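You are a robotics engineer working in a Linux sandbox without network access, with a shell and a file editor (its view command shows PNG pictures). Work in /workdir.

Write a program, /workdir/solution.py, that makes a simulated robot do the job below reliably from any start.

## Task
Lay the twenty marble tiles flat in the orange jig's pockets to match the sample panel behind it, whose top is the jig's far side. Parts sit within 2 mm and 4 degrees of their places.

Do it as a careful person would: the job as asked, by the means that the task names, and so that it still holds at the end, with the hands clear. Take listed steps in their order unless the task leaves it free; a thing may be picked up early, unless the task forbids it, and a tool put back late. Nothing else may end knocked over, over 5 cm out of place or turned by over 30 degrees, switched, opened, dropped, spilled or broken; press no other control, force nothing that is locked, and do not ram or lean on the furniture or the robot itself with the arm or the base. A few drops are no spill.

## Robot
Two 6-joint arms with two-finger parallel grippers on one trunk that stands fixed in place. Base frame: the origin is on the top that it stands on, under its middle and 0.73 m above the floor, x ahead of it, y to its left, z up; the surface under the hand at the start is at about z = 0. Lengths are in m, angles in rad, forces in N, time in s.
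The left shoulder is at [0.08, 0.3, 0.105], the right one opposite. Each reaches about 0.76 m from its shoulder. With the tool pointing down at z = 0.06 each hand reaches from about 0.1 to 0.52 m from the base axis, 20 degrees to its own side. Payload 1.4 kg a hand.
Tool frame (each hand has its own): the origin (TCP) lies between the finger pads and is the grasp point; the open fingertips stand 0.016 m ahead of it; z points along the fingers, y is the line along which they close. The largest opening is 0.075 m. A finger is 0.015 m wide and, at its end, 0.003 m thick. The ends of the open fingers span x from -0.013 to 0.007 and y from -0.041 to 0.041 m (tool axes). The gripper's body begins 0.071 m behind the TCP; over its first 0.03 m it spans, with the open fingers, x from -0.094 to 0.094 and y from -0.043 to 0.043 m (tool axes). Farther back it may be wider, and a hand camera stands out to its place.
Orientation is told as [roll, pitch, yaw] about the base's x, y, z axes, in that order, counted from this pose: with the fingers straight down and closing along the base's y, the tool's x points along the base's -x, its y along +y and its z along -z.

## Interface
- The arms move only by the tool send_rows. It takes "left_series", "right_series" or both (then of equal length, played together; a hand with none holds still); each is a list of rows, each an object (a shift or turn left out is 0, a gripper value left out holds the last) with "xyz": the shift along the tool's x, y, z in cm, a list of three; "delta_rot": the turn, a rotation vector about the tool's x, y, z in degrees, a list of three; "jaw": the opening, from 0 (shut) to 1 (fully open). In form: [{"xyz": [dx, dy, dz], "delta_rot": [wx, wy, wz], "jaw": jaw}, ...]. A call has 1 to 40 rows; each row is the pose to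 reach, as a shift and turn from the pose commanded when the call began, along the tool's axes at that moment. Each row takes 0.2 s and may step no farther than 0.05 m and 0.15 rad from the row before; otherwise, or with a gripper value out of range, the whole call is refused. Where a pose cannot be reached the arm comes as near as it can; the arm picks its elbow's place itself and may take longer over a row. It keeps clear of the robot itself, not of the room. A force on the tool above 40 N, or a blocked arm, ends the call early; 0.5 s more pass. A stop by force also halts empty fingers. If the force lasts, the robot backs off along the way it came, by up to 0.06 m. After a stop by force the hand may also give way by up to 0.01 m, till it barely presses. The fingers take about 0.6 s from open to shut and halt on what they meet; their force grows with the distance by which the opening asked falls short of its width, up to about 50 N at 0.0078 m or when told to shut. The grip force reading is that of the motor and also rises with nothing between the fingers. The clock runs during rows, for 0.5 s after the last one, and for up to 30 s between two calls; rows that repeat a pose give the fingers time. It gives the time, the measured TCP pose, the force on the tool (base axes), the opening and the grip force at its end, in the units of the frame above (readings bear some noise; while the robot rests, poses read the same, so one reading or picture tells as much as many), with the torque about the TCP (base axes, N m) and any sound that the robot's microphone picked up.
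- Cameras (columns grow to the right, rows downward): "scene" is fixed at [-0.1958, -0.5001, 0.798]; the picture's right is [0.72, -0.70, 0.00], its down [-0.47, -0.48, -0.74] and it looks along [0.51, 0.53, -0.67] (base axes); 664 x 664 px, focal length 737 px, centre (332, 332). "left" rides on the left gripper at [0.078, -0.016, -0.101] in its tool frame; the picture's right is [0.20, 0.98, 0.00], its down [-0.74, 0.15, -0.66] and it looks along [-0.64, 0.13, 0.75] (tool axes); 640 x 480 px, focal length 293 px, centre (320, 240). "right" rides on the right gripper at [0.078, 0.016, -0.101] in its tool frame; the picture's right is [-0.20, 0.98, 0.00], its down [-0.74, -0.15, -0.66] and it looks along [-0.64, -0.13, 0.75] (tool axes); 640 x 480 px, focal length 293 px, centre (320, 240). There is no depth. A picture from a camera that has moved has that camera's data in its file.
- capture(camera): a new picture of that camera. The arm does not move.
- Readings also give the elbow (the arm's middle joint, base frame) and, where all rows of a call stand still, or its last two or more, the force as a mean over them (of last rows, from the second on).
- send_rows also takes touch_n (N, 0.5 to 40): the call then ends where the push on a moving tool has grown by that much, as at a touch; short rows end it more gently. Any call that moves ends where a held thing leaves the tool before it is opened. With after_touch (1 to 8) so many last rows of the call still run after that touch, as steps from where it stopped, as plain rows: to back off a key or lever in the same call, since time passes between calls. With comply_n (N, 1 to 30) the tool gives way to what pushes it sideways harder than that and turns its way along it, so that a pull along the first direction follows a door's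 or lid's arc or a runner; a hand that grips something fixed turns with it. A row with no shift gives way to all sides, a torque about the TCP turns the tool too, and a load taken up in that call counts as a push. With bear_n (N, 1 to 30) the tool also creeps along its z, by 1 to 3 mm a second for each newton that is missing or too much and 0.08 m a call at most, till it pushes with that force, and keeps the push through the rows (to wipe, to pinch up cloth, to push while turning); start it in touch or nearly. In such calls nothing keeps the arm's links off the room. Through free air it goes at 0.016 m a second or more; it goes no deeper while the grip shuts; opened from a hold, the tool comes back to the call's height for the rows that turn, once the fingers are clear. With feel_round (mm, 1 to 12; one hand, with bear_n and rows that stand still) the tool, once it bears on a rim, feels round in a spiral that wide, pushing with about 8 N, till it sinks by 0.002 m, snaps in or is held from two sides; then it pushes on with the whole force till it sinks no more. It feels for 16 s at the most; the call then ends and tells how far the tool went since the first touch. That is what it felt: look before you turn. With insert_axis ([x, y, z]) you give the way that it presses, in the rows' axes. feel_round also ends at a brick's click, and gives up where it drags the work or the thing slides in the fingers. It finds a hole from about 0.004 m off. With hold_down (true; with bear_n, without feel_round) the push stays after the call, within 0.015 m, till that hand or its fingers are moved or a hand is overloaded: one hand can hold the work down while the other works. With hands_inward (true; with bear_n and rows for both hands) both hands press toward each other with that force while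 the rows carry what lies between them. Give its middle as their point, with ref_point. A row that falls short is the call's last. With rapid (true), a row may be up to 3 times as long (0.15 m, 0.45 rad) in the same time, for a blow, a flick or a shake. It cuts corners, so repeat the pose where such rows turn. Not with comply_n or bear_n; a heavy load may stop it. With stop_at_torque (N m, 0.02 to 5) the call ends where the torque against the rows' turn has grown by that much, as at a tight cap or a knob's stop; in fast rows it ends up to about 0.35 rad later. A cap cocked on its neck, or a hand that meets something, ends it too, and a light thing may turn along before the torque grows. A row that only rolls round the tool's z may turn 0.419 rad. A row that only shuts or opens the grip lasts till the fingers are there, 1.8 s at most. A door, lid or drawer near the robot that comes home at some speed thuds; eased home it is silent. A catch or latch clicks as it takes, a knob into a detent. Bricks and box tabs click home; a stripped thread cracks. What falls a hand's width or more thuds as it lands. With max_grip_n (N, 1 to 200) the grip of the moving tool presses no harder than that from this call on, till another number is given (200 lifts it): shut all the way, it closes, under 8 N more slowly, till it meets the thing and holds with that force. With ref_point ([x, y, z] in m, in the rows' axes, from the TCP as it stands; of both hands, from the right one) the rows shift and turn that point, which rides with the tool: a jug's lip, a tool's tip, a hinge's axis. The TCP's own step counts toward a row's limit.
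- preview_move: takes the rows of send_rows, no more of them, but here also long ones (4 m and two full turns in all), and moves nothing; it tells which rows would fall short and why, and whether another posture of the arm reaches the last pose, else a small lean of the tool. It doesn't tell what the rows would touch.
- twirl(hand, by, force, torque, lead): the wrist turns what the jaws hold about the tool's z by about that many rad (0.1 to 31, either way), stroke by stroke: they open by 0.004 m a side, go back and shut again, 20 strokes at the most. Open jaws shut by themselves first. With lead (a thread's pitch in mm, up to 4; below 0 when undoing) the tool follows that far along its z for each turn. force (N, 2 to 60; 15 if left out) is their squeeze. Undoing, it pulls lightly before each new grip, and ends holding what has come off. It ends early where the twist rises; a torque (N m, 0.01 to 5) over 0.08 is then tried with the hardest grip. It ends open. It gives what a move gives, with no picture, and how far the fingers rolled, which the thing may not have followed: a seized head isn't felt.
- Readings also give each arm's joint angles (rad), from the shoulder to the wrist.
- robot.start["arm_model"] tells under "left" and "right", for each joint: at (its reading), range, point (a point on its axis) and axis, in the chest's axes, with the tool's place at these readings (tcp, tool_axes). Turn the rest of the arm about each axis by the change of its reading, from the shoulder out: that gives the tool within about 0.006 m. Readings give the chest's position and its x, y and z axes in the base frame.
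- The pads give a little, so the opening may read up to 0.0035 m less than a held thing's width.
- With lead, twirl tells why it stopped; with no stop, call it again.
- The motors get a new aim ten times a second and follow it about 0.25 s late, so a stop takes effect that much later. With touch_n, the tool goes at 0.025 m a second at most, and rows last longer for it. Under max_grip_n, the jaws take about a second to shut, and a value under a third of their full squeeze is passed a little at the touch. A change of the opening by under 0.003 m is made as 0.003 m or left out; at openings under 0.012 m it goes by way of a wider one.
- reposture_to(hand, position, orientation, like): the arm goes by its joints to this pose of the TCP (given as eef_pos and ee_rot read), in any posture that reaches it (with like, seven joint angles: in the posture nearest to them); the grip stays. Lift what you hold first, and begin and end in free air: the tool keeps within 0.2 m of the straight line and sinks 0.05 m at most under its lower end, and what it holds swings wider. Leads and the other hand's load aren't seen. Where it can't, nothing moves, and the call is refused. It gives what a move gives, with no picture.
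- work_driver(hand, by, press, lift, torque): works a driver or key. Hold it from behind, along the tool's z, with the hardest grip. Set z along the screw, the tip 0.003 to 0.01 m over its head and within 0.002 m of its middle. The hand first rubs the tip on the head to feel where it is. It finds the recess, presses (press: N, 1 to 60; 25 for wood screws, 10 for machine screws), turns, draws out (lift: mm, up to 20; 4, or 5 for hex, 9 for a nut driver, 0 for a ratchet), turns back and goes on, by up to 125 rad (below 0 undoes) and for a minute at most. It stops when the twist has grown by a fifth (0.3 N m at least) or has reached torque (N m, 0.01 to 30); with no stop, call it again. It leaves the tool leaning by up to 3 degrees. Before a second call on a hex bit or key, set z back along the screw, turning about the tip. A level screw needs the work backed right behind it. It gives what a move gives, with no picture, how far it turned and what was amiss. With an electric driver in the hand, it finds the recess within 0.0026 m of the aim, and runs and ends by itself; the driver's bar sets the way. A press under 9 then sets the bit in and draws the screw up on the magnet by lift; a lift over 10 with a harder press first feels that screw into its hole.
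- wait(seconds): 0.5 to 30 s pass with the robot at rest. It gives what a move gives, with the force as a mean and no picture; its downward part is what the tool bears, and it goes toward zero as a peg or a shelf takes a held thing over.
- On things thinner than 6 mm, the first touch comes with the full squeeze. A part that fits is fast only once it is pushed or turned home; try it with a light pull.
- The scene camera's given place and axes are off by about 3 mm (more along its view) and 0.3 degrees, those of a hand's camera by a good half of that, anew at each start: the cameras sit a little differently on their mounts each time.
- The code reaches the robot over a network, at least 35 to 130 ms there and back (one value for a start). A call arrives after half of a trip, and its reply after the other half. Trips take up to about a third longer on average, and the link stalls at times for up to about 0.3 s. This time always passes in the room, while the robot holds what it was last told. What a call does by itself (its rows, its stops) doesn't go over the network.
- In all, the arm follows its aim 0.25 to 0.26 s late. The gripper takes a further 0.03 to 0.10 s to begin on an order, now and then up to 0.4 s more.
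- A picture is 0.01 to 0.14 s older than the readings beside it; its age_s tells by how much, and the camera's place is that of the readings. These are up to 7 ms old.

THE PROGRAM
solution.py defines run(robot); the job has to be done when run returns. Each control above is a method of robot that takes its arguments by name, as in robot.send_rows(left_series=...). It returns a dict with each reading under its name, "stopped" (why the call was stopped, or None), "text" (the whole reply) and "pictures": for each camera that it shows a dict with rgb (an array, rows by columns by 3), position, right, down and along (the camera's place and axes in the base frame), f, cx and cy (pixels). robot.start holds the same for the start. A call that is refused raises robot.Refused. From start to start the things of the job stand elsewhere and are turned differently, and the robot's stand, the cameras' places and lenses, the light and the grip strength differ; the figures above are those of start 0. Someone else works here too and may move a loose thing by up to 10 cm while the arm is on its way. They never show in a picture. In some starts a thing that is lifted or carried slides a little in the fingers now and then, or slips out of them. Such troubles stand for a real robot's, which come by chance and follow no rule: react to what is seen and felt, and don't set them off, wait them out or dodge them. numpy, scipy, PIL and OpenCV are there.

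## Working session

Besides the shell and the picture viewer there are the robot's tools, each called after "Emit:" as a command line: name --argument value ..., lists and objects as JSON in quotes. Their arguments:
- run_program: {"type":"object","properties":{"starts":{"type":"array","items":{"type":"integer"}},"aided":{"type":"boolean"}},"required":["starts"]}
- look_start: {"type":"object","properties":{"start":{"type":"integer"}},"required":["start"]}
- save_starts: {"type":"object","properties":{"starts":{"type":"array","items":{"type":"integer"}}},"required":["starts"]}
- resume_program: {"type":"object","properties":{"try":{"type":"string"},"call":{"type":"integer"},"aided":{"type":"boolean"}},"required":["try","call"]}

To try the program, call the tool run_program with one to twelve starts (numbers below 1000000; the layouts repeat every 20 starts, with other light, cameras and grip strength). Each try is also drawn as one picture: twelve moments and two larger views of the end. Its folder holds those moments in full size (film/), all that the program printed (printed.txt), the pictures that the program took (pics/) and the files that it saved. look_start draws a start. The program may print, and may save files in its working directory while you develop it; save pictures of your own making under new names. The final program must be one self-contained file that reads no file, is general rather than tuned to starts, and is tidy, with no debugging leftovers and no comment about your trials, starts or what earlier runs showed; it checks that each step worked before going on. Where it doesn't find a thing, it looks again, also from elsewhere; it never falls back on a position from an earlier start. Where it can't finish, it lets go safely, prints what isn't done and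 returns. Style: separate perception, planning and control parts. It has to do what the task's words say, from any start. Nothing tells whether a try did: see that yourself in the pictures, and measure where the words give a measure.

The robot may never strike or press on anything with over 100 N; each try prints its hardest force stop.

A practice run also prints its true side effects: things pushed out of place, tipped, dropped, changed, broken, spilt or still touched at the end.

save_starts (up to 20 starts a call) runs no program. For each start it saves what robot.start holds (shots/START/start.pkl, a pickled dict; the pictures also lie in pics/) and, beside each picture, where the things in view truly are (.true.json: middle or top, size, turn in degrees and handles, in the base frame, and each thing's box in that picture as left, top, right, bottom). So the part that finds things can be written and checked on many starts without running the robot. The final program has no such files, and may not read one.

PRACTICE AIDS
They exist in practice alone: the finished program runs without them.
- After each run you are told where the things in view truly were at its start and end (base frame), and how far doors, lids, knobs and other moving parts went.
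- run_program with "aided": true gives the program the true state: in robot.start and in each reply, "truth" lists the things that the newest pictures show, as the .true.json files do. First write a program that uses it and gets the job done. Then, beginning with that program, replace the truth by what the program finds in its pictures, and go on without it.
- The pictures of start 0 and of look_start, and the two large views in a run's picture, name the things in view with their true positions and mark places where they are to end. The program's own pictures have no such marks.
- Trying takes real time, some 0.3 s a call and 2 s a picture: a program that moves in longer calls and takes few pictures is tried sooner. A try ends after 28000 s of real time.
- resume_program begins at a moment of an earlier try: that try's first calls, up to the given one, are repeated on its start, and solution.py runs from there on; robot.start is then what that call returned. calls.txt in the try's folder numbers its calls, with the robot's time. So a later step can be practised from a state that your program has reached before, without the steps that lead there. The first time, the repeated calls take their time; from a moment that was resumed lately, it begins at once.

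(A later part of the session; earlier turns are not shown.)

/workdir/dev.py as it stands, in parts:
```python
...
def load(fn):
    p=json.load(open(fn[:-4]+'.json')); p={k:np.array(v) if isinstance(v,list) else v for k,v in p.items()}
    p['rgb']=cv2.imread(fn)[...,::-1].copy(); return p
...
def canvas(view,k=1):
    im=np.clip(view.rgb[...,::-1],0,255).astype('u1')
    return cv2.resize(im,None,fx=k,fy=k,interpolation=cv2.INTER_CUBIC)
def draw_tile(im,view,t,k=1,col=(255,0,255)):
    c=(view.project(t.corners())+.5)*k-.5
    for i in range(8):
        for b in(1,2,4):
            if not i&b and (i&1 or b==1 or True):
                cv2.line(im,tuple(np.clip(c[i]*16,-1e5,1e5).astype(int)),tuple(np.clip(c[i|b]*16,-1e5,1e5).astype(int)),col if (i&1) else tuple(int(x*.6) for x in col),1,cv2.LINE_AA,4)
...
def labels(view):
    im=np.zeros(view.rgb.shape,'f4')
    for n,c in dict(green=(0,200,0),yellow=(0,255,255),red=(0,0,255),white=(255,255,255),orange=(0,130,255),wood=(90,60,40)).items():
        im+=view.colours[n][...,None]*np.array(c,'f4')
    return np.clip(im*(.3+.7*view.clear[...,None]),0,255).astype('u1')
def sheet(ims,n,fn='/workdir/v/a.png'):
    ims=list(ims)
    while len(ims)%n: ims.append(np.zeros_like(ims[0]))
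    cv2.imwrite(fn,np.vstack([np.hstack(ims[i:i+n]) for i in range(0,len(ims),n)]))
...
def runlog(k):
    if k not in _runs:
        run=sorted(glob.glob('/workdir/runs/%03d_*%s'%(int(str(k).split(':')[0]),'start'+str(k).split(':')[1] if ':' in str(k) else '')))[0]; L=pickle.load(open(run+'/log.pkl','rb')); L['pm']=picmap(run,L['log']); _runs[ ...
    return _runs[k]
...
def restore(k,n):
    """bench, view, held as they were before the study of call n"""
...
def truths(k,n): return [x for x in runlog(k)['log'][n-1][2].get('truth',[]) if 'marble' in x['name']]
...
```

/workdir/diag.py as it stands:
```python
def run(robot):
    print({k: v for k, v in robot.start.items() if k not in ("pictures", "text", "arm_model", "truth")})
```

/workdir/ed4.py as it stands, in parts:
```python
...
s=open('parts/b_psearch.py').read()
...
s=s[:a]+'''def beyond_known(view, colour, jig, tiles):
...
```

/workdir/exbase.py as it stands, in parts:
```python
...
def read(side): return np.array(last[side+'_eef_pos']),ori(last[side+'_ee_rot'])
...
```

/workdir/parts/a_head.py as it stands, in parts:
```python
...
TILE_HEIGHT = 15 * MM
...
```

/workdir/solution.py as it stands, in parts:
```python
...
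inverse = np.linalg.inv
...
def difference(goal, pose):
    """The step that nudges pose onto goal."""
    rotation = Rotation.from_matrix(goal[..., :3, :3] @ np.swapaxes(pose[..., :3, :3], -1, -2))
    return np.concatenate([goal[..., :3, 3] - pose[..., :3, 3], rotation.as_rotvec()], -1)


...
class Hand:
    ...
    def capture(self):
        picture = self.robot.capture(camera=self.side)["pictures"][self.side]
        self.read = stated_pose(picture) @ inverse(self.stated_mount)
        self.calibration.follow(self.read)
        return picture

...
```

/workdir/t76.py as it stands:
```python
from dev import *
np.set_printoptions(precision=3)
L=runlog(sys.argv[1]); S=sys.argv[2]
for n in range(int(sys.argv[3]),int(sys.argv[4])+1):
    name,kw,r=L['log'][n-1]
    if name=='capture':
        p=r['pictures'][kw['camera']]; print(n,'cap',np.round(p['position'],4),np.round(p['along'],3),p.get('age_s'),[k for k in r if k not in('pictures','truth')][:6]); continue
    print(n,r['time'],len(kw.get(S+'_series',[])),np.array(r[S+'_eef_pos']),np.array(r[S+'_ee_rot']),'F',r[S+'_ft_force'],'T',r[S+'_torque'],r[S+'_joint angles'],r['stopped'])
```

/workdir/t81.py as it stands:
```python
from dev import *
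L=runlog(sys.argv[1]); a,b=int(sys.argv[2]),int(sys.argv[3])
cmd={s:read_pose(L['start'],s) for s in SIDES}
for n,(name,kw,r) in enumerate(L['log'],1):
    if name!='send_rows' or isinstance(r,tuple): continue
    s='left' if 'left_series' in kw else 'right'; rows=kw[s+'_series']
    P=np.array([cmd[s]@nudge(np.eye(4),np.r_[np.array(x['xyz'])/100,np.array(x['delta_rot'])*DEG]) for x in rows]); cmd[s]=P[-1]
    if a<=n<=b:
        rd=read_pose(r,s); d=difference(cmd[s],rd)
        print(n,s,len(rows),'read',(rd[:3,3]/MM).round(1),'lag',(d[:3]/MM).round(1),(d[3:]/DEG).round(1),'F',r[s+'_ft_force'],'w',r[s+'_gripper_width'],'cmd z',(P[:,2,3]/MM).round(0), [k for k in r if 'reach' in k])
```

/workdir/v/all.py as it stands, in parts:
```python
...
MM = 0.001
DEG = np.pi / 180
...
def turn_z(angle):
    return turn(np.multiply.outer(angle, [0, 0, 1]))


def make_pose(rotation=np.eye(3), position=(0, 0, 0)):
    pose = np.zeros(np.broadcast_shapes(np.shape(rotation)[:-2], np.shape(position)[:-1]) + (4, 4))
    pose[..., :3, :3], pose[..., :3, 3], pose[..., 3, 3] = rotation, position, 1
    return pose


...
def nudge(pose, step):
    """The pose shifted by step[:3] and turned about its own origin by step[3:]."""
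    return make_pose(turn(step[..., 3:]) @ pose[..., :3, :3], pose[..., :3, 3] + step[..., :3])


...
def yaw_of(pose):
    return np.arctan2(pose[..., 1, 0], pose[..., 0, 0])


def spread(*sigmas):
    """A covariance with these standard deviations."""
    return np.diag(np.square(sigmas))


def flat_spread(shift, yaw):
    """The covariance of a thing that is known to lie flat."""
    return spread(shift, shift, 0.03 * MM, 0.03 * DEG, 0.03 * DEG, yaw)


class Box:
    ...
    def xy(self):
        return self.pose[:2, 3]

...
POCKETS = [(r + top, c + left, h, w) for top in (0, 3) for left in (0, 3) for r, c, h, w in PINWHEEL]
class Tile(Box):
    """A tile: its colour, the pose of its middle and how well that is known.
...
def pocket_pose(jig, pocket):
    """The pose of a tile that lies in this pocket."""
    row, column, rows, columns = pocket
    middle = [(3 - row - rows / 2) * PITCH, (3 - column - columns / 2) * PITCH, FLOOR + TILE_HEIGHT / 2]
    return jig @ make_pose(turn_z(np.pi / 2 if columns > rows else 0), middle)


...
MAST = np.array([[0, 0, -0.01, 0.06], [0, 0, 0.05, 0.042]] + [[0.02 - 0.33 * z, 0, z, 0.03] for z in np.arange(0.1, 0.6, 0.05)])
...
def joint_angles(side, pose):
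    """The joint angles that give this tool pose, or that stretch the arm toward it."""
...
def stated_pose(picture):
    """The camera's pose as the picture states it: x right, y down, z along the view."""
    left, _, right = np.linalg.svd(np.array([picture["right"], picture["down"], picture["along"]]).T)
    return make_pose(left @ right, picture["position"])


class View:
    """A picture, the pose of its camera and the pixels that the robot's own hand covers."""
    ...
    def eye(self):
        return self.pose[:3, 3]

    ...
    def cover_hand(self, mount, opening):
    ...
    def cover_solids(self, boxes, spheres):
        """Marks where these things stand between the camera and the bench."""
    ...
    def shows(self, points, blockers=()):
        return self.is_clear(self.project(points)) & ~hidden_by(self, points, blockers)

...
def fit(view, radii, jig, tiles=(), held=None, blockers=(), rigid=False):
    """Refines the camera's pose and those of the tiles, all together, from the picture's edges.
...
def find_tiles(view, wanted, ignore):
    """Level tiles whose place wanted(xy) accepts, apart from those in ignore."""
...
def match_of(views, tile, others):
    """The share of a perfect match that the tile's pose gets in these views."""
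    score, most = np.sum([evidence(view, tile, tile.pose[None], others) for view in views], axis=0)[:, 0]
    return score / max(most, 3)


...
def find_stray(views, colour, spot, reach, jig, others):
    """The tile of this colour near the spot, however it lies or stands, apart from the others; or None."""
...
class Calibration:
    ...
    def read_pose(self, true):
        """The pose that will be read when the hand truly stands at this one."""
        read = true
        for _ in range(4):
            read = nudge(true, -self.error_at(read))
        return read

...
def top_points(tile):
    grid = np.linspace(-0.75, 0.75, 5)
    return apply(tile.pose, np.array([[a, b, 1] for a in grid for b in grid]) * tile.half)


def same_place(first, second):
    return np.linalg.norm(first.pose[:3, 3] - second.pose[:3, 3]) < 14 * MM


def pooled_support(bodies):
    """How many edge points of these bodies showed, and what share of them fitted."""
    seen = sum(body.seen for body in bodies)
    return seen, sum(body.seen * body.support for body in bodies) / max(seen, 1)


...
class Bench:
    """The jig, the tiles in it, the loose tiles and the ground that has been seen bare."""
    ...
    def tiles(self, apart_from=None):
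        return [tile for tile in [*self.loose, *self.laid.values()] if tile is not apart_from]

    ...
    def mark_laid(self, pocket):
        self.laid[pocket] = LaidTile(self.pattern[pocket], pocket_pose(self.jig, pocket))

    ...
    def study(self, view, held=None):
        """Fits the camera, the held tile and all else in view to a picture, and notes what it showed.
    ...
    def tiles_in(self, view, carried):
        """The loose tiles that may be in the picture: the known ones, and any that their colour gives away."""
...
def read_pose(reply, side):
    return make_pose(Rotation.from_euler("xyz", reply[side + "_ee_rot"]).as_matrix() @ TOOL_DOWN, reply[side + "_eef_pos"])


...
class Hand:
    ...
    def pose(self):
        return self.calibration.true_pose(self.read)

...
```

```bash
cd /workdir; python - <<'E'
from dev import *
L=runlog(33)
rows=L['log'][537][1]['right_series']
print(L['log'][536][2]['right_eef_pos'],L['log'][536][2]['right_ee_rot'],L['log'][536][2]['right_joint angles'])
print(L['log'][537][2]['right_eef_pos'],L['log'][537][2]['right_ee_rot'],L['log'][537][2]['right_joint angles'])
print([ (j['range']) for j in L['start']['arm_model']['right']['joints']] if 'joints' in L['start']['arm_model']['right'] else L['start']['arm_model']['right'])
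open('diag.py','w').write('''
rows=%r
def show(r):
    print({k: v for k, v in r.items() if k.startswith("right") or k in ("stopped","time")})
def run(robot):
    show(robot.send_rows(right_series=[{"xyz":[0,0,0]}]*3))
    print(robot.preview_move(right_series=rows)["text"][:900])
    show(robot.send_rows(right_series=rows))
'''%[{k:np.round(v,3).tolist() for k,v in r.items()} for r in rows])
E
cp diag.py solution.py; cat parts/a_kin.py | head -75
```

```text
[0.5325, -0.1254, 0.0612] [-0.015, -0.304, 0.208] [0.361, 0.885, 0.0, 0.801, 1.157, 1.632, 0.147]
[0.3042, -0.0026, 0.0648] [-0.031, -0.335, -0.019] [0.918, 0.386, 0.0, 1.588, 0.991, 1.857, 0.916]
{'at': [0.00698, 0.46077, 0.0, 1.26763, 1.44409, 1.56853, 0.0075], 'range': [[-2.58309, 3.01942], [-1.53589, 2.05949], [0.0, 0.0], [0.03491, 3.05433], [-1.53589, 1.53589], [0.03491, 3.10669], [-2.05949, 2.05949]], 'point': [[0.06, -0.3, -0.0409], [0.08, -0.2998, 0.0], [0.08, -0.2998, 0.0], [0.1974, -0.299, 0.2365], [0.4487, -0.2973, 0.2574], [0.4859, -0.2971, 0.1822], [0.4454, -0.2973, 0.1481]], 'axis': [[0.0, 0.0, 1.0], [-0.0069, 1.0, 0.0], [0.0, 0.0, 0.0], [-0.0069, 1.0, 0.0], [-0.0069, 1.0, 0.0], [-0.9995, -0.0069, 0.0307], [-0.0308, 0.002, -0.9995]], 'slides': [False, False, False, False, False, False, False], 'tcp': [0.3974, -0.297, 0.0185], 'tool_axes': [[-0.9995, 0.0006, 0.0308], [0.0007, 1.0, 0.002], [-0.0308, 0.002, -0.9995]]}


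# ---- The robot -----------------------------------------------------------------------

TOOL_DOWN = np.diag([-1.0, 1.0, -1.0])
TIP = 15.5 * MM
TIP_HALF_WIDTH = 5.8 * MM
MAX_OPENING = 75 * MM

ARM_BASES = {"left": np.array([0.06, 0.3, 0.105]), "right": np.array([0.06, -0.3, 0.105])}
OUTWARD = {"left": 1, "right": -1}
SHOULDER_OFFSET, UPPER_ARM, FOREARM, FOREARM_BEND, WRIST_LINK = 0.02, 0.264, 0.25224, 0.24017, 0.074
WRIST_IN_TOOL = np.array([-0.044, 0, -0.1662])
JOINT_RANGES = np.array([[-2.2, 2.2], [-1.536, 2.059], [0.5, 3.054], [-1.536, 1.536], [-1.536, 1.536], [-2.059, 2.059]])

BASE_PLATES = [Box(make_pose(position=base * [1, 1, 0]), (0.037, 0.101, 0.02)) for base in ARM_BASES.values()]
# Spheres as (x, y, z, radius).
MAST = np.array([[0, 0, -0.01, 0.06], [0, 0, 0.05, 0.042]] + [[0.02 - 0.33 * z, 0, z, 0.03] for z in np.arange(0.1, 0.6, 0.05)])
GRIPPER = np.array([[-65, 30, -85, 26], [-65, -30, -85, 26], [-15, 30, -82, 24], [-15, -30, -82, 24], [82, 12, -106, 20],
                    [82, -12, -106, 20], [35, 0, -118, 20], [-44, 0, -120, 34], [-44, 0, -170, 34]]) * MM
GUARDED_HAND = np.array([[5, 41, -1, 16], [5, -41, -1, 16], [-19, 36, -22, 28], [-19, -36, -22, 28], [-1, 56, -58, 24],
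                         [-1, -56, -58, 24], [-65, 48, -70, 34], [-65, -48, -70, 34], [89, 21, -126, 24]]) * MM


def other_side(side):
    return SIDES[side == "left"]


def joint_angles(side, pose):
    """The joint angles that give this tool pose, or that stretch the arm toward it."""
    wrist = apply(pose, WRIST_IN_TOOL) - ARM_BASES[side]
    swing = np.arctan2(wrist[..., 1], wrist[..., 0])
    rest = turn_z(-swing) @ pose[..., :3, :3] @ TOOL_DOWN
    lean, roll = np.arctan2(rest[..., 0, 2], rest[..., 2, 2]), -np.arcsin(np.clip(rest[..., 1, 2], -1, 1))
    twist = np.arctan2(rest[..., 1, 0], rest[..., 1, 1])
    out = np.hypot(wrist[..., 0], wrist[..., 1]) - SHOULDER_OFFSET + WRIST_LINK * np.sin(lean)
    up = wrist[..., 2] + WRIST_LINK * np.cos(lean)
    span = np.clip(np.hypot(out, up), UPPER_ARM - FOREARM + MM, UPPER_ARM + FOREARM - 0.1 * MM)
    shoulder = np.arctan2(out, up) - np.arccos((UPPER_ARM ** 2 + span ** 2 - FOREARM ** 2) / (2 * UPPER_ARM * span))
    elbow = np.arccos((span ** 2 - UPPER_ARM ** 2 - FOREARM ** 2) / (2 * UPPER_ARM * FOREARM)) + FOREARM_BEND
    return np.stack([swing, shoulder, elbow, lean + np.pi - shoulder - elbow, roll, twist], -1)


def joint_axes(side, angles):
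    """A point on each joint's axis, the axes, and the tool's pose at these joint angles."""
    swing, shoulder, elbow, wrist, roll, twist = np.moveaxis(angles, -1, 0)
    plane = turn_z(swing)
    lean = shoulder + elbow + wrist - np.pi
    upper, fore, down = ((plane @ turn_y(angle))[..., 2] for angle in (shoulder, shoulder + elbow - FOREARM_BEND, lean + np.pi))
    links = [0 * down, SHOULDER_OFFSET * plane[..., 0], UPPER_ARM * upper, FOREARM * fore, WRIST_LINK * down, 0 * down]
    points = ARM_BASES[side] + np.cumsum(np.stack(links, -2), axis=-2)
    rolled = plane @ turn_y(lean) @ turn_x(roll)
    rotation = rolled @ turn_z(twist) @ TOOL_DOWN
    axes = np.stack([plane[..., 2], plane[..., 1], plane[..., 1], plane[..., 1], rolled[..., 0], rolled[..., 2]], -2)
    return points, axes, make_pose(rotation, points[..., 5, :] - rotation @ WRIST_IN_TOOL)


def joint_margin(angles):
    """How far the tightest joint is from its stop; below zero where the pose is out of reach."""
    return np.minimum(angles - JOINT_RANGES[:, 0], JOINT_RANGES[:, 1] - angles).min(-1)


def arm_spheres(side, pose):
    """Spheres round an arm at this tool pose: gripper and wrist first, upper arm and its post last."""
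    points, axes, _ = joint_axes(side, joint_angles(side, pose))
    base, shoulder, elbow, pitch, wrist = np.moveaxis(points[..., :5, :], -2, 0)
    crook = elbow + 0.06 * np.cross(pitch - elbow, axes[..., 2, :]) / FOREARM
    parts = [(wrist + 0.052 * axes[..., 4, :], 0.038), (pitch, 0.042)]
    parts += [(crook + share * (pitch - crook), 0.036) for share in np.linspace(0, 0.8, 5)] + [(elbow, 0.052)]
    parts += [(shoulder + share * (elbow - shoulder), 0.04) for share in np.linspace(0.8, 0.2, 4)]
    parts += [(base, 0.048), (base - [0, 0, 0.06], 0.042)]
    centres = np.concatenate([apply(pose, GRIPPER[:, :3]), np.stack([centre for centre, _ in parts], -2)], -2)
    radii = np.r_[GRIPPER[:, 3], [radius for _, radius in parts]]
    return np.concatenate([centres, np.broadcast_to(radii[:, None], centres.shape[:-1] + (1,))], -1)
```

Emit:
resume_program --try "032_start78" --call 491 --aided true

```text
start 78: the program ran to its end; ended at 766 s after 3 calls; force stops 0; side effects: wm tile16 is still touched; picture: runs/035_start78/film.png
truly, at the start (base frame, m): white marble tile middle [0.196, -0.07, 0.008], turned -90.0 degrees; white marble tile middle [0.373, -0.238, 0.008], turned -74.0 degrees; green marble tile middle [0.285, 0.366, 0.008], turned -100.0 degrees; red marble square middle [0.485, 0.354, 0.008], turned -85.0 degrees; white marble tile middle [0.178, 0.204, 0.008], turned -66.0 degrees; yellow marble square middle [0.448, -0.078, 0.008], turned 25.0 degrees; green marble tile middle [0.337, 0.35, 0.008], turned -96.0 degrees; white marble tile middle [0.122, -0.164, 0.008], turned 136.0 degrees; green marble tile middle [0.222, 0.344, 0.008], turned -116.0 degrees; green marble tile middle [0.345, 0.231, 0.008],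 turned -100.0 degrees; green marble tile middle [0.373, -0.147, 0.008], turned -100.0 degrees; white marble tile middle [0.275, -0.091, 0.008], turned -163.0 degrees; white marble tile middle [0.439, -0.256, 0.008], turned -78.0 degrees; yellow marble square middle [0.483, 0.194, 0.008], turned -48.0 degrees; green marble tile middle [0.231, 0.228, 0.008], turned -92.0 degrees; red marble square middle [0.537, -0.121, 0.008], turned -165.0 degrees
truly, at the end (base frame, m): white marble tile middle [0.378, 0.066, 0.016], turned 0.0 degrees; white marble tile middle [0.288, -0.023, 0.019], turned -179.0 degrees; green marble tile middle [0.318, 0.126, 0.016], turned -180.0 degrees; green marble tile middle [0.378, -0.025, 0.016], turned 0.0 degrees; red marble square middle [0.393, 0.095, 0.016], turned 90.0 degrees; white marble tile middle [0.363, 0.111, 0.016], turned -90.0 degrees; yellow marble square middle [0.393, 0.005, 0.016], turned 1.0 degrees; green marble tile middle [0.333, 0.081, 0.016], turned 90.0 degrees; white marble tile middle [0.272, 0.021, 0.016], turned 90.0 degrees; green marble tile middle [0.272, 0.111, 0.016], turned 90.0 degrees; green marble tile middle [0.363, 0.02, 0.016], turned 89.0 degrees; green marble tile middle [0.423, -0.011, 0.016], turned -90.0 degrees; white marble tile middle [0.424, 0.081, 0.016], turned 90.0 degrees; white marble tile middle [0.332, -0.009, 0.016], turned -90.0 degrees; yellow marble square middle [0.302, 0.095, 0.016], turned -90.0 degrees; green marble tile middle [0.288, 0.066, 0.016], turned -180.0 degrees
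{'stopped': None, 'time': 763.2, 'right_eef_pos': [0.5342, -0.1249, 0.0576], 'right_ee_rot': [-0.009, -0.216, 0.213], 'right_ft_force': [0.3, 1.0, 0.1], 'right_mean force': [0.75, 0.21, -0.31], 'right_torque': [0.0, 0.02, 0.01], 'right_gripper_width': 0.026, 'right_gripper_force': 18.3, 'right_joint angles': [0.354, 1.152, 0.0, 0.297, 1.48, 1.611, 0.138], 'right_elbow': [0.3051, -0.2091, 0.2121], "right joints allow a turn about the tool's z of": [0.0, -0.349]}
every row is in reach
{'stopped': None, 'time': 766.2, 'right_eef_pos': [0.3065, -0.0298, 0.071], 'right_ee_rot': [-0.162, -0.258, 0.014], 'right_ft_force': [0.5, -4.0, -1.4], 'right_torque': [-0.07, -0.04, -0.05], 'right_gripper_width': 0.026, 'right_gripper_force': 18.3, 'right_joint angles': [0.878, 0.44, 0.0, 1.485, 1.173, 1.871, 0.878], 'right_elbow': [0.145, -0.1981, 0.3439], "right joints allow a turn about the tool's z of": [1.047, -3.142]}
```

```bash
cd /workdir; cp v/final_030.py solution.py
```

```text
(no output)
```

```bash
cd /workdir; ls runs/035_start78/film; cat runs/035_start78/calls.txt | tail -4; python - <<'E'
from dev import *
L=runlog(33)
rows=L['log'][537][1]['right_series']
C=read_pose({'right_eef_pos':[0.5342, -0.1249, 0.0596],'right_ee_rot':[-0.009, -0.22, 0.213]},'right')
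P=np.array([C@nudge(np.eye(4),np.r_[np.array(x['xyz'])/100,np.array(x['delta_rot'])*DEG]) for x in rows])
np.set_printoptions(precision=3)
for p in [C,*P]: print(p[:3,3],joint_angles('right',p))
E
```

```text
00_760s.png
01_760s.png
02_760s.png
03_760s.png
04_760s.png
05_760s.png
06_766s.png
07_766s.png
08_766s.png
09_766s.png
10_766s.png
11_766s.png
491 762.0 s send_rows
492 763.2 s send_rows
493 763.2 s preview_move
494 766.2 s send_rows
[ 0.534 -0.125  0.06 ] [ 0.355  1.156  0.28   1.489 -0.04  -0.138]
[ 0.527 -0.117  0.06 ] [ 0.374  1.07   0.45   1.409 -0.047 -0.165]
[ 0.509 -0.099  0.062] [ 0.42   0.979  0.618  1.341 -0.062 -0.231]
[ 0.491 -0.083  0.064] [ 0.467  0.91   0.739  1.299 -0.078 -0.297]
[ 0.471 -0.067  0.066] [ 0.515  0.848  0.842  1.266 -0.094 -0.364]
[ 0.45  -0.053  0.068] [ 0.563  0.791  0.936  1.24  -0.11  -0.432]
[ 0.429 -0.041  0.07 ] [ 0.613  0.735  1.023  1.217 -0.127 -0.502]
[ 0.407 -0.03   0.072] [ 0.663  0.679  1.107  1.197 -0.144 -0.573]
[ 0.384 -0.02   0.074] [ 0.715  0.624  1.189  1.18  -0.162 -0.645]
[ 0.36  -0.013  0.076] [ 0.767  0.567  1.269  1.165 -0.181 -0.72 ]
[ 0.336 -0.007  0.079] [ 0.822  0.51   1.348  1.152 -0.201 -0.796]
[ 0.311 -0.003  0.081] [ 0.877  0.451  1.426  1.141 -0.221 -0.874]
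[ 0.304 -0.003  0.082] [ 0.895  0.432  1.45   1.138 -0.228 -0.898]
```

```bash
cd /workdir; python - <<'E'
from dev import *
L=runlog(33)
rows=L['log'][537][1]['right_series']
P=np.array([nudge(np.eye(4),np.r_[np.array(x['xyz'])/100,np.array(x['delta_rot'])*DEG]) for x in rows])
calls=[];C=np.eye(4)
for a,b in ((0,2),(2,4),(4,6),(6,8),(8,10),(10,12)):
    st=difference(inverse(C)@P[a:b],np.eye(4)); C=P[b-1]
    calls.append([{"xyz":(s[:3]*100).round(3).tolist(),"delta_rot":(s[3:]/DEG).round(3).tolist()} for s in st])
open('diag.py','w').write('''
calls=%r
def show(robot, r):
    t=robot.capture(camera="right")["truth"]
    print([r["right_"+k] for k in ("eef_pos","ee_rot","ft_force","joint angles")], [x.get("middle") for x in t if "red marble" in x["name"]])
def run(robot):
    show(robot, robot.start)
    for rows in calls: show(robot, robot.send_rows(right_series=rows))
'''%calls)
for n in (533,539): print(L['log'][n-2][2]['right_eef_pos'],[x['middle'] for x in truths(33,n) if 'red' in x['name']])
E
cp diag.py solution.py
```

```text
Traceback (most recent call last):
  File "<stdin>", line 18, in <module>
KeyError: 'middle'
```

Emit:
resume_program --try "032_start78" --call 491 --aided true

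```text
start 78: the program ran to its end; ended at 769 s after 13 calls; force stops 0; side effects: wm tile16 is still touched; picture: runs/036_start78/film.png
truly, at the start (base frame, m): white marble tile middle [0.196, -0.07, 0.008], turned -90.0 degrees; white marble tile middle [0.373, -0.238, 0.008], turned -74.0 degrees; green marble tile middle [0.285, 0.366, 0.008], turned -100.0 degrees; red marble square middle [0.485, 0.354, 0.008], turned -85.0 degrees; white marble tile middle [0.178, 0.204, 0.008], turned -66.0 degrees; yellow marble square middle [0.448, -0.078, 0.008], turned 25.0 degrees; green marble tile middle [0.337, 0.35, 0.008], turned -96.0 degrees; white marble tile middle [0.122, -0.164, 0.008], turned 136.0 degrees; green marble tile middle [0.222, 0.344, 0.008], turned -116.0 degrees; green marble tile middle [0.345, 0.231, 0.008], turned -100.0 degrees; green marble tile middle [0.373, -0.147, 0.008], turned -100.0 degrees; white marble tile middle [0.275, -0.091, 0.008], turned -163.0 degrees; white marble tile middle [0.439, -0.256, 0.008], turned -78.0 degrees; yellow marble square middle [0.483, 0.194, 0.008], turned -48.0 degrees; green marble tile middle [0.231, 0.228, 0.008], turned -92.0 degrees; red marble square middle [0.537, -0.121, 0.008], turned -165.0 degrees
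truly, at the end (base frame, m): white marble tile middle [0.378, 0.066, 0.016], turned 0.0 degrees; white marble tile middle [0.288, -0.026, 0.016], turned -180.0 degrees; green marble tile middle [0.318, 0.126, 0.016], turned -180.0 degrees; green marble tile middle [0.378, -0.026, 0.016], turned 0.0 degrees; red marble square middle [0.393, 0.095, 0.016], turned 90.0 degrees; white marble tile middle [0.363, 0.111, 0.016], turned -90.0 degrees; yellow marble square middle [0.393, 0.005, 0.016], turned 1.0 degrees; green marble tile middle [0.333, 0.081, 0.016], turned 90.0 degrees; white marble tile middle [0.272, 0.02, 0.016], turned 90.0 degrees; green marble tile middle [0.272, 0.111, 0.016], turned 90.0 degrees; green marble tile middle [0.363, 0.02, 0.016], turned 89.0 degrees; green marble tile middle [0.423, -0.011, 0.016], turned -90.0 degrees; white marble tile middle [0.424, 0.081, 0.016], turned 90.0 degrees; white marble tile middle [0.333, -0.011, 0.016], turned -90.0 degrees; yellow marble square middle [0.302, 0.095, 0.016], turned -90.0 degrees; green marble tile middle [0.288, 0.066, 0.016], turned -180.0 degrees
[[0.5355, -0.1246, 0.0595], [-0.009, -0.225, 0.213], [1.3, 0.5, -0.8], [0.354, 1.152, 0.0, 0.288, 1.48, 1.611, 0.138]] [None]
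[[0.5115, -0.0969, 0.0614], [-0.007, -0.227, 0.183], [1.3, 0.3, -0.6], [0.422, 0.97, 0.0, 0.637, 1.316, 1.632, 0.232]] [None]
[[0.4685, -0.0689, 0.0567], [-0.03, -0.189, 0.148], [-4.2, -3.0, -1.8], [0.515, 0.853, 0.0, 0.867, 1.255, 1.667, 0.363]] [None]
[[0.427, -0.0423, 0.06], [-0.042, -0.188, 0.11], [-0.4, -0.2, -0.3], [0.613, 0.747, 0.0, 1.04, 1.208, 1.698, 0.497]] [None]
[[0.3827, -0.0199, 0.0686], [-0.04, -0.206, 0.063], [3.0, 1.8, -0.2], [0.714, 0.632, 0.0, 1.197, 1.173, 1.728, 0.644]] [None]
[[0.3344, -0.0059, 0.0739], [-0.047, -0.227, 0.017], [2.2, 1.3, 1.0], [0.824, 0.518, 0.0, 1.354, 1.145, 1.766, 0.799]] [None]
[[0.3033, -0.0026, 0.0773], [-0.049, -0.242, -0.007], [-0.5, -1.0, -1.2], [0.894, 0.442, 0.0, 1.454, 1.133, 1.792, 0.894]] [None]
```

```bash
cd /workdir; cp v/final_030.py solution.py
```

```text
(no output)
```

```bash
cd /workdir; cat > t82.py <<'E'
from dev import *
def why(b,v,held=None):
    known=list(b.loose)
    old=b.note_tiles
    got={}
    ti=b.tiles_in
    def spy(view,carried):
        got['t']=ti(view,carried); return got['t']
    b.tiles_in=spy
    m=b.study(v,held)
    print(' measured',None if m is None else len(m),'known',[(t.colour,t.xy.round(3).tolist()) for t in known][:4])
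    for t in got['t']: print('  ',t.colour,(t.xy/MM).round(1),round(yaw_of(t.pose)/DEG),'seen',t.seen,'sup %.2f match %.2f'%(t.support,t.match),'shows %.2f'%v.shows(top_points(t),[held] if held else []).mean(),'OK' if m and t in m else '--')
    return got['t']
if __name__=='__main__':
    ims=[]
    for spec in sys.argv[1:]:
        k,n=spec.split('@'); b,v,held,s,cam=restore(k,int(n)); print(spec); ts=why(b,v,held)
        print('  truth',[(x['name'][:5],x.get('middle') or x.get('position') or x) for x in truths(k,int(n))][:1])
        im=canvas(v,2); lb=cv2.resize(labels(v),None,fx=2,fy=2)
        for t in ts: draw_tile(im,v,t,2)
        ims+=[im[100:580,320:960],lb[100:580,320:960]]
    sheet(ims,2)
E
python t82.py 33@509 33@513
```

```text
33@509
 measured 0 known [('red', [0.537, -0.118])]
   red [ 533.3 -120.7] 15 seen 59 sup 0.42 match 0.08 shows 1.00 --
   white [ 509.7 -248.6] 135 seen 72 sup 0.14 match -0.02 shows 0.44 --
   white [715.8 -99.2] 91 seen 44 sup 0.48 match 0.42 shows 1.00 --
  truth [('white', {'name': 'white marble tile', 'centre': [0.378, 0.066, 0.016], 'size': [0.057, 0.027, 0.015], 'yaw': 0.0, 'tilt': 0, 'foot_top_z': [0.008, 0.023]})]
33@513
 measured 1 known [('red', [0.535, -0.118])]
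   red [ 537.8 -119.2] 14 seen 58 sup 0.95 match 0.46 shows 1.00 OK
  truth [('white', {'name': 'white marble tile', 'centre': [0.378, 0.066, 0.016], 'size': [0.057, 0.027, 0.015], 'yaw': 0.0, 'tilt': 0, 'foot_top_z': [0.008, 0.023]})]
```

View /workdir/v/a.png

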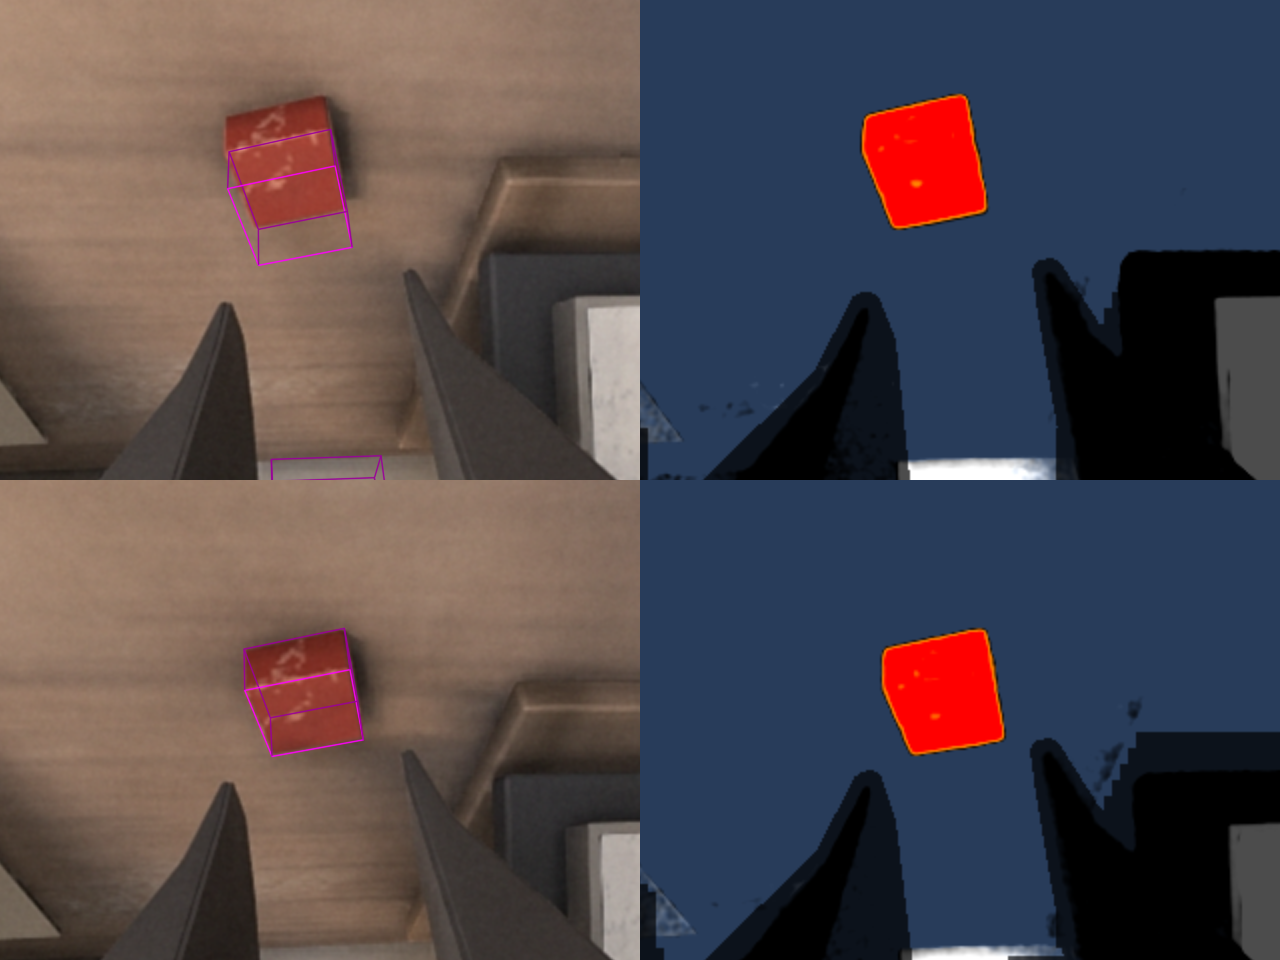

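```bash
cd /workdir; python t76.py 33 right 506 513; python t81.py 33 506 513; cat > t83.py <<'E'
from dev import *
b,v,held,s,cam=restore(33,509)
print(v.pose[:3,3])
for t in find_tiles(v,b.is_open,[*b.laid.values()]): print('found',t.colour,t.xy/MM,t.match)
print([ (x['centre']) for x in truths(33,509) if 'red' in x['name']])
for t in b.tiles_in(v,[]): print('in',t.colour,t.xy/MM,match_of([v],t,[]))
E
python t83.py
```

```text
506 816.9 2 [0.278 0.015 0.07 ] [-0.032  0.046 -0.039] F [0.4, 0.4, -0.2] T [-0.01, 0.02, -0.01] [0.869, 0.6, 0.0, 1.269, 1.325, 1.555, 0.908] None
507 cap [0.205 0.037 0.173] [ 0.602 -0.18  -0.778] 0.109 ['stopped', 'taken']
508 821.0 13 [ 0.533 -0.122  0.054] [-0.003 -0.222  0.218] F [1.8, 0.1, 0.2] T [0.03, 0.03, -0.01] [0.358, 1.08, 0.0, 0.45, 1.389, 1.604, 0.136] None
509 cap [ 0.434 -0.128  0.136] [ 0.807  0.041 -0.589] 0.125 ['stopped', 'taken']
510 827.5 24 [ 0.142 -0.502  0.131] [-0.017  0.045 -1.251] F [0.6, -0.2, 0.2] T [0.01, -0.05, -0.02] [-1.185, 0.005, 0.0, 1.806, 1.379, 1.587, 0.066] None
511 cap [-0.122 -0.356  0.91 ] [ 0.366  0.342 -0.865] 0.115 ['stopped', 'taken']
512 834.5 26 [ 0.529 -0.123  0.053] [-0.003 -0.313  0.22 ] F [0.9, 0.1, 1.4] T [-0.01, 0.02, 0.03] [0.365, 0.85, 0.0, 0.897, 1.086, 1.62, 0.138] None
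513 cap [ 0.423 -0.131  0.125] [ 0.853  0.05  -0.52 ] 0.102 ['stopped', 'taken']
506 right 2 read [277.5  15.2  70.2] lag [0.3 0.4 2.9] [ 0.3 -0.3  0.1] F [0.4, 0.4, -0.2] w 0.075 cmd z [65. 73.] []
508 right 13 read [ 533.1 -122.5   54.5] lag [ 1.3 -2.   0.5] [-0.1 -0.5  0.2] F [1.8, 0.1, 0.2] w 0.0407 cmd z [72. 71. 70. 69. 68. 66. 65. 63. 62. 60. 58. 56. 55.] []
510 right 24 read [ 142.4 -502.1  131.1] lag [0.4 0.5 0.6] [ 0.1  0.1 -0.1] F [0.6, -0.2, 0.2] w 0.0747 cmd z [ 61.  67.  72.  77.  81.  86.  90.  95.  98. 100. 102. 104. 106. 108. 111. 113. 115. 118. 120. 123. 126. 128. 131. 132.] []
512 right 26 read [ 529.2 -123.4   53.3] lag [ 2.5 -0.1 -1.3] [-0.1  0.   0.1] F [0.9, 0.1, 1.4] w 0.0398 cmd z [131. 129. 127. 124. 122. 120. 118. 116. 114. 112. 110. 108. 106. 104. 102. 103. 103. 102.  99.  95.  90.  83.  76.  66.  56.  52.] []
[ 0.43 -0.13  0.14]
found white [ 508.71 -244.83] 0.6413695
found white [718.92 -99.63] 0.7759635
found red [ 520.9  -122.95] 0.7384243
[[0.393, 0.095, 0.016]]
in red [ 531.98 -120.41] 0.16598626592155974
in white [ 509.84 -248.43] -0.004839600909375091
in white [715.35 -99.86] 0.45805692794780434
```

```bash
cd /workdir; cat > t84.py <<'E'
from dev import *
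from t82 import why
L=runlog(33); last=L['states'][max(L['states'])]
# camera errors seen in the same start, to borrow from
bank=[(r['pictures'][kw['camera']],L['states'][n]['pose'],kw['camera']) for n,(name,kw,r) in enumerate(L['log'],1) if name=='capture' and n in L['states'] and kw['camera']!='scene' and 'pose' in L['states'][n]]
def setup(name):
    cam=name.split('_')[1]; pic=load(f'runs/032_start78/pics/{name}.png'); S=stated_pose(pic)
    p,T,_=min((x for x in bank if x[2]==cam),key=lambda x:np.linalg.norm(difference(stated_pose(x[0]),S)*[1,1,1,.15,.15,.15]))
    guess=S@inverse(stated_pose(p))@T
    b=Bench(last['jig']); b.pattern=last['pattern']
    gone=min(POCKETS,key=lambda k:np.linalg.norm(pocket_pose(b.jig,k)[:2,3]-[.288,-.026]))
    [b.mark_laid(k) for k in POCKETS if k!=gone]
    cov=spread(5*MM,5*MM,5*MM,1.5*DEG,1.5*DEG,1.5*DEG); best=None
    for st in [np.zeros(6),*np.random.default_rng(0).multivariate_normal(np.zeros(6),cov,12)]:
        v=View(pic,nudge(guess,st),cov); v.cover_hand(last['hands'][cam]['mount'],0.071)
        fit(v,(14,10,6,4,2.5,1.5),b.jig,list(b.laid.values()),None,[],rigid=True); sup=pooled_support([v]+list(b.laid.values()))[1]
        if best is None or sup>best[0]: best=sup,v.pose
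        if sup>.88: break
    for t in b.laid.values(): t.pose=t.prior[0]
    v=View(pic,best[1],spread(1*MM,1*MM,1*MM,.2*DEG,.2*DEG,.2*DEG)); v.cover_hand(last['hands'][cam]['mount'],0.071); v.cover_solids(b.fixtures,MAST)
    return b,v,best[0]
if __name__=='__main__':
  ims=[]
  for name in ('615_right','619_left','623_right','627_left','631_right'):
    b,v,sup=setup(name); print(name,'sup',round(sup,2))
    b.loose=[Tile('white',make_pose(turn_z(0),[.288,-.066,.0075]),flat_spread(3*MM,3*DEG))]
    ts=why(b,v); im=canvas(v,2)
    for t in ts: draw_tile(im,v,t,2)
    ims+=[im[160:520,400:880],cv2.resize(labels(v),None,fx=2,fy=2)[160:520,400:880]]
  sheet(ims,4)
E
python t84.py
```

```text
615_right sup 0.96
 measured 0 known [('white', [0.288, -0.066])]
   white [280.2 -58.1] 3 seen 93 sup 0.37 match 0.38 shows 1.00 --
619_left sup 0.86
 measured 0 known [('white', [0.288, -0.066])]
   white [280.3 -60.9] -177 seen 100 sup 0.36 match 0.14 shows 1.00 --
623_right sup 0.88
 measured 0 known [('white', [0.288, -0.066])]
   white [280.1 -52.2] 1 seen 44 sup 0.77 match 0.17 shows 1.00 --
627_left sup 0.87
 measured 0 known [('white', [0.288, -0.066])]
   white [282.3 -62.6] 0 seen 100 sup 0.51 match 0.12 shows 1.00 --
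631_right sup 0.92
 measured 1 known [('white', [0.288, -0.066])]
   white [280.3 -59.7] 1 seen 91 sup 0.60 match 0.51 shows 1.00 OK
```

View /workdir/v/a.png

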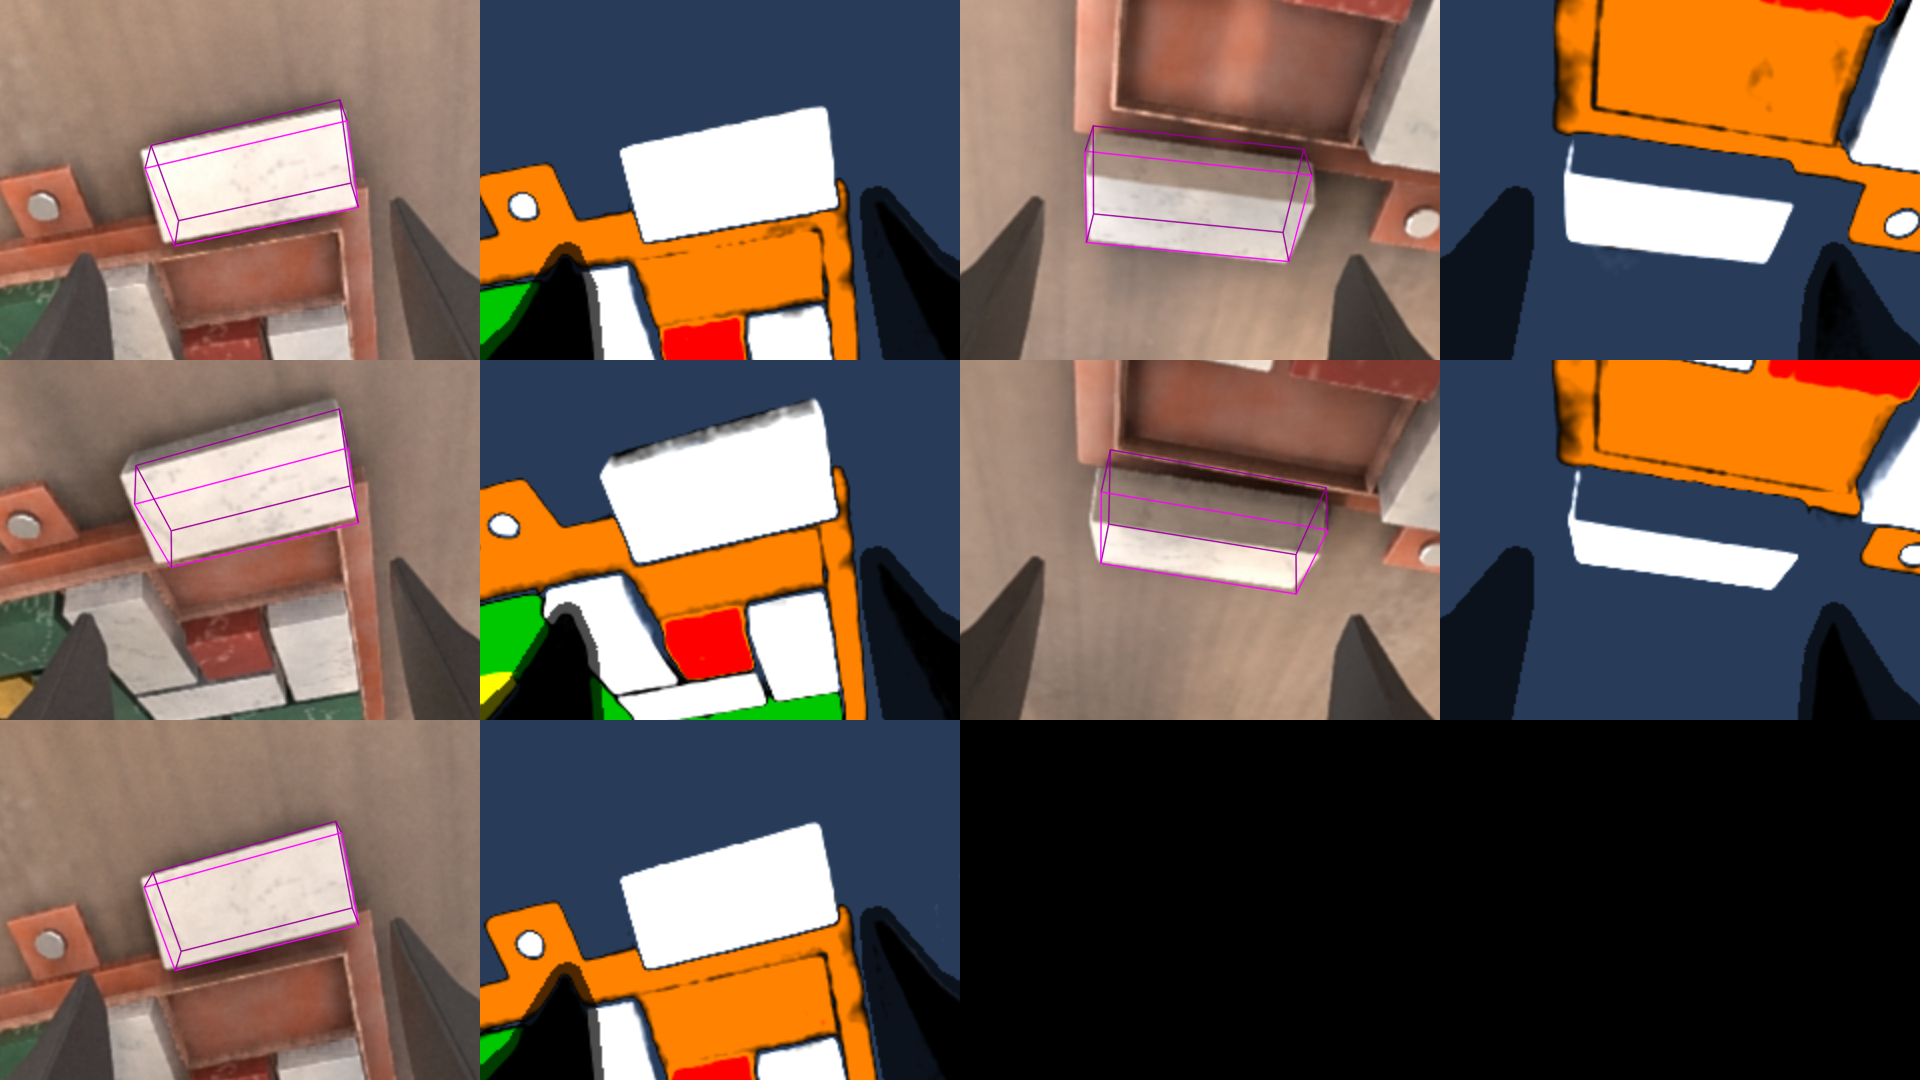

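```bash
cd /workdir; sed -n '/^class Tile/,/^def /p' parts/a_head.py; cat > t85.py <<'E'
from dev import *
from t82 import why
from t84 import setup
views=[]
for name in ('602_left','604_left','607_left','609_left','611_left'):
    b,v,sup=setup(name); print(name,'sup',round(sup,2))
    ts=why(b,v); views.append(v)
b.loose=[]
for vs in (views[:2],views[:3],views[1:4],views[3:]):
    t=find_stray(vs,'white',np.array([.28,-.06,TILE_HEIGHT]),.075,b.jig,b.tiles())
    print(t.size,t.pose[:3,3]/MM,'tilt',np.arccos(abs(t.pose[2,2]))/DEG,t.match,t.is_stray)
E
python t85.py; cat > t86.py <<'E'
# support of flat tiles as measured in hunts
from dev import *
import re
for f in sorted(glob.glob('runs/02[2-6]_*/log.pkl')):
    d=f[:-8]; key=d[5:8]+':'+d.split('start')[1]
    txt=open(d+'/printed.txt').read().split('\n'); hunting=False; out=[]
    for ln in txt:
        if ' HUNT ' in ln: hunting=True; col=ln.split()[3]; xy=np.array(eval(re.findall(r'\[[^\]]*\]',ln)[2]))[:2]
        elif 'hunted' in ln: hunting=False
        elif hunting and 'look inn' in ln:
            n=int(ln[1:].split()[0]); b,v,held,s,cam=restore(key,n); known=b.tiles(); m=b.study(v,held) or []
            out+=['%s %.2f/%.2f'%(t.colour[0],t.support,t.match) for t in m if t.colour==col and np.linalg.norm(t.xy-xy)<.13 and not any(same_place(t,k) for k in known)]
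    _=[print(key,out)] if out else 0
E
timeout 550 python t86.py
```

```text
class Tile(Box):
    """A tile: its colour, the pose of its middle and how well that is known.

    Its z is the axis nearest to upright, so a tile that stands on an edge has its size in another order.
    """

    def __init__(self, colour, pose, covariance=None, size=None):
        self.size = size or TILE_SIZES[colour]
        super().__init__(pose, np.array(self.size) / 2)
        self.colour, self.covariance = colour, covariance
        self.prior = pose, covariance
        self.match, self.support, self.seen = 0.0, 0.0, 0

    def moved_to(self, pose, covariance):
        return Tile(self.colour, pose, covariance, self.size)

    @property
    def lies_flat(self):
        return self.size[2] == TILE_HEIGHT

    @property
    def is_stray(self):
        """Whether it lies otherwise than flat on the bench."""
        return self.pose[2, 3] > TILE_HEIGHT / 2 + MM

    def face_up(self):
        """The same tile with its size in the usual order, and its upper broad face as its top."""
        length, _, normal = self.pose[:3, np.argsort(-self.half, kind="stable")].T
        normal = np.copysign(1, normal[2]) * normal
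        return Tile(self.colour, make_pose(np.c_[length, np.cross(normal, length), normal], self.pose[:3, 3]))

    @property
    def symmetry(self):
        return np.pi / 2 if self.half[0] == self.half[1] else np.pi

    def alike(self, pose):
        """All poses in which the tile fills the same space as in this one."""
        return pose @ make_pose(turn_z(np.arange(0, 1.99 * np.pi, self.symmetry)))


def pocket_pose(jig, pocket):
602_left sup 0.91
 measured 0 known []
604_left sup 0.92
 measured 1 known []
   white [284.8 -62. ] 1 seen 65 sup 0.63 match 0.54 shows 1.00 OK
607_left sup 0.95
 measured 1 known []
   white [281.  -61.3] 1 seen 27 sup 0.89 match 0.43 shows 1.00 OK
609_left sup 0.9
 measured 0 known []
   white [284.6 -62.6] -2 seen 46 sup 0.43 match 0.43 shows 1.00 --
611_left sup 0.95
 measured 0 known []
(0.057, 0.027, 0.015) [280.87 -60.31  11.8 ] tilt 19.467325596468264 0.629715494989968 True
(0.057, 0.027, 0.015) [281.17 -60.14  11.9 ] tilt 18.886179952840962 0.607006462494979 True
(0.057, 0.027, 0.015) [281.2  -60.17  11.62] tilt 20.4291859807516 0.6740011665529542 True
(0.057, 0.027, 0.015) [280.92 -60.06  12.07] tilt 18.788369994839037 0.5171165566747399 True
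022:33 ['w 1.00/0.81', 'y 1.00/0.76']
022:36 ['g 0.67/0.42', 'r 0.94/0.62', 'y 0.92/0.69', 'w 1.00/0.85']
022:38 ['w 1.00/0.83', 'r 0.91/0.58']
022:39 ['w 1.00/0.75', 'r 0.78/0.59', 'r 0.96/0.57']
023:47 ['w 0.84/0.62']
023:56 ['g 0.94/0.61', 'w 1.00/0.52', 'g 0.89/0.58']
023:96 ['g 1.00/0.34', 'g 0.89/0.63']
024:116 ['g 0.90/0.57', 'w 1.00/0.84', 'g 0.98/0.60', 'g 0.90/0.59']
025:156 ['g 0.98/0.64', 'w 0.55/0.50', 'g 0.92/0.62', 'g 0.89/0.63']
025:43 ['w 1.00/0.81', 'w 1.00/0.78', 'w 1.00/0.72']
```

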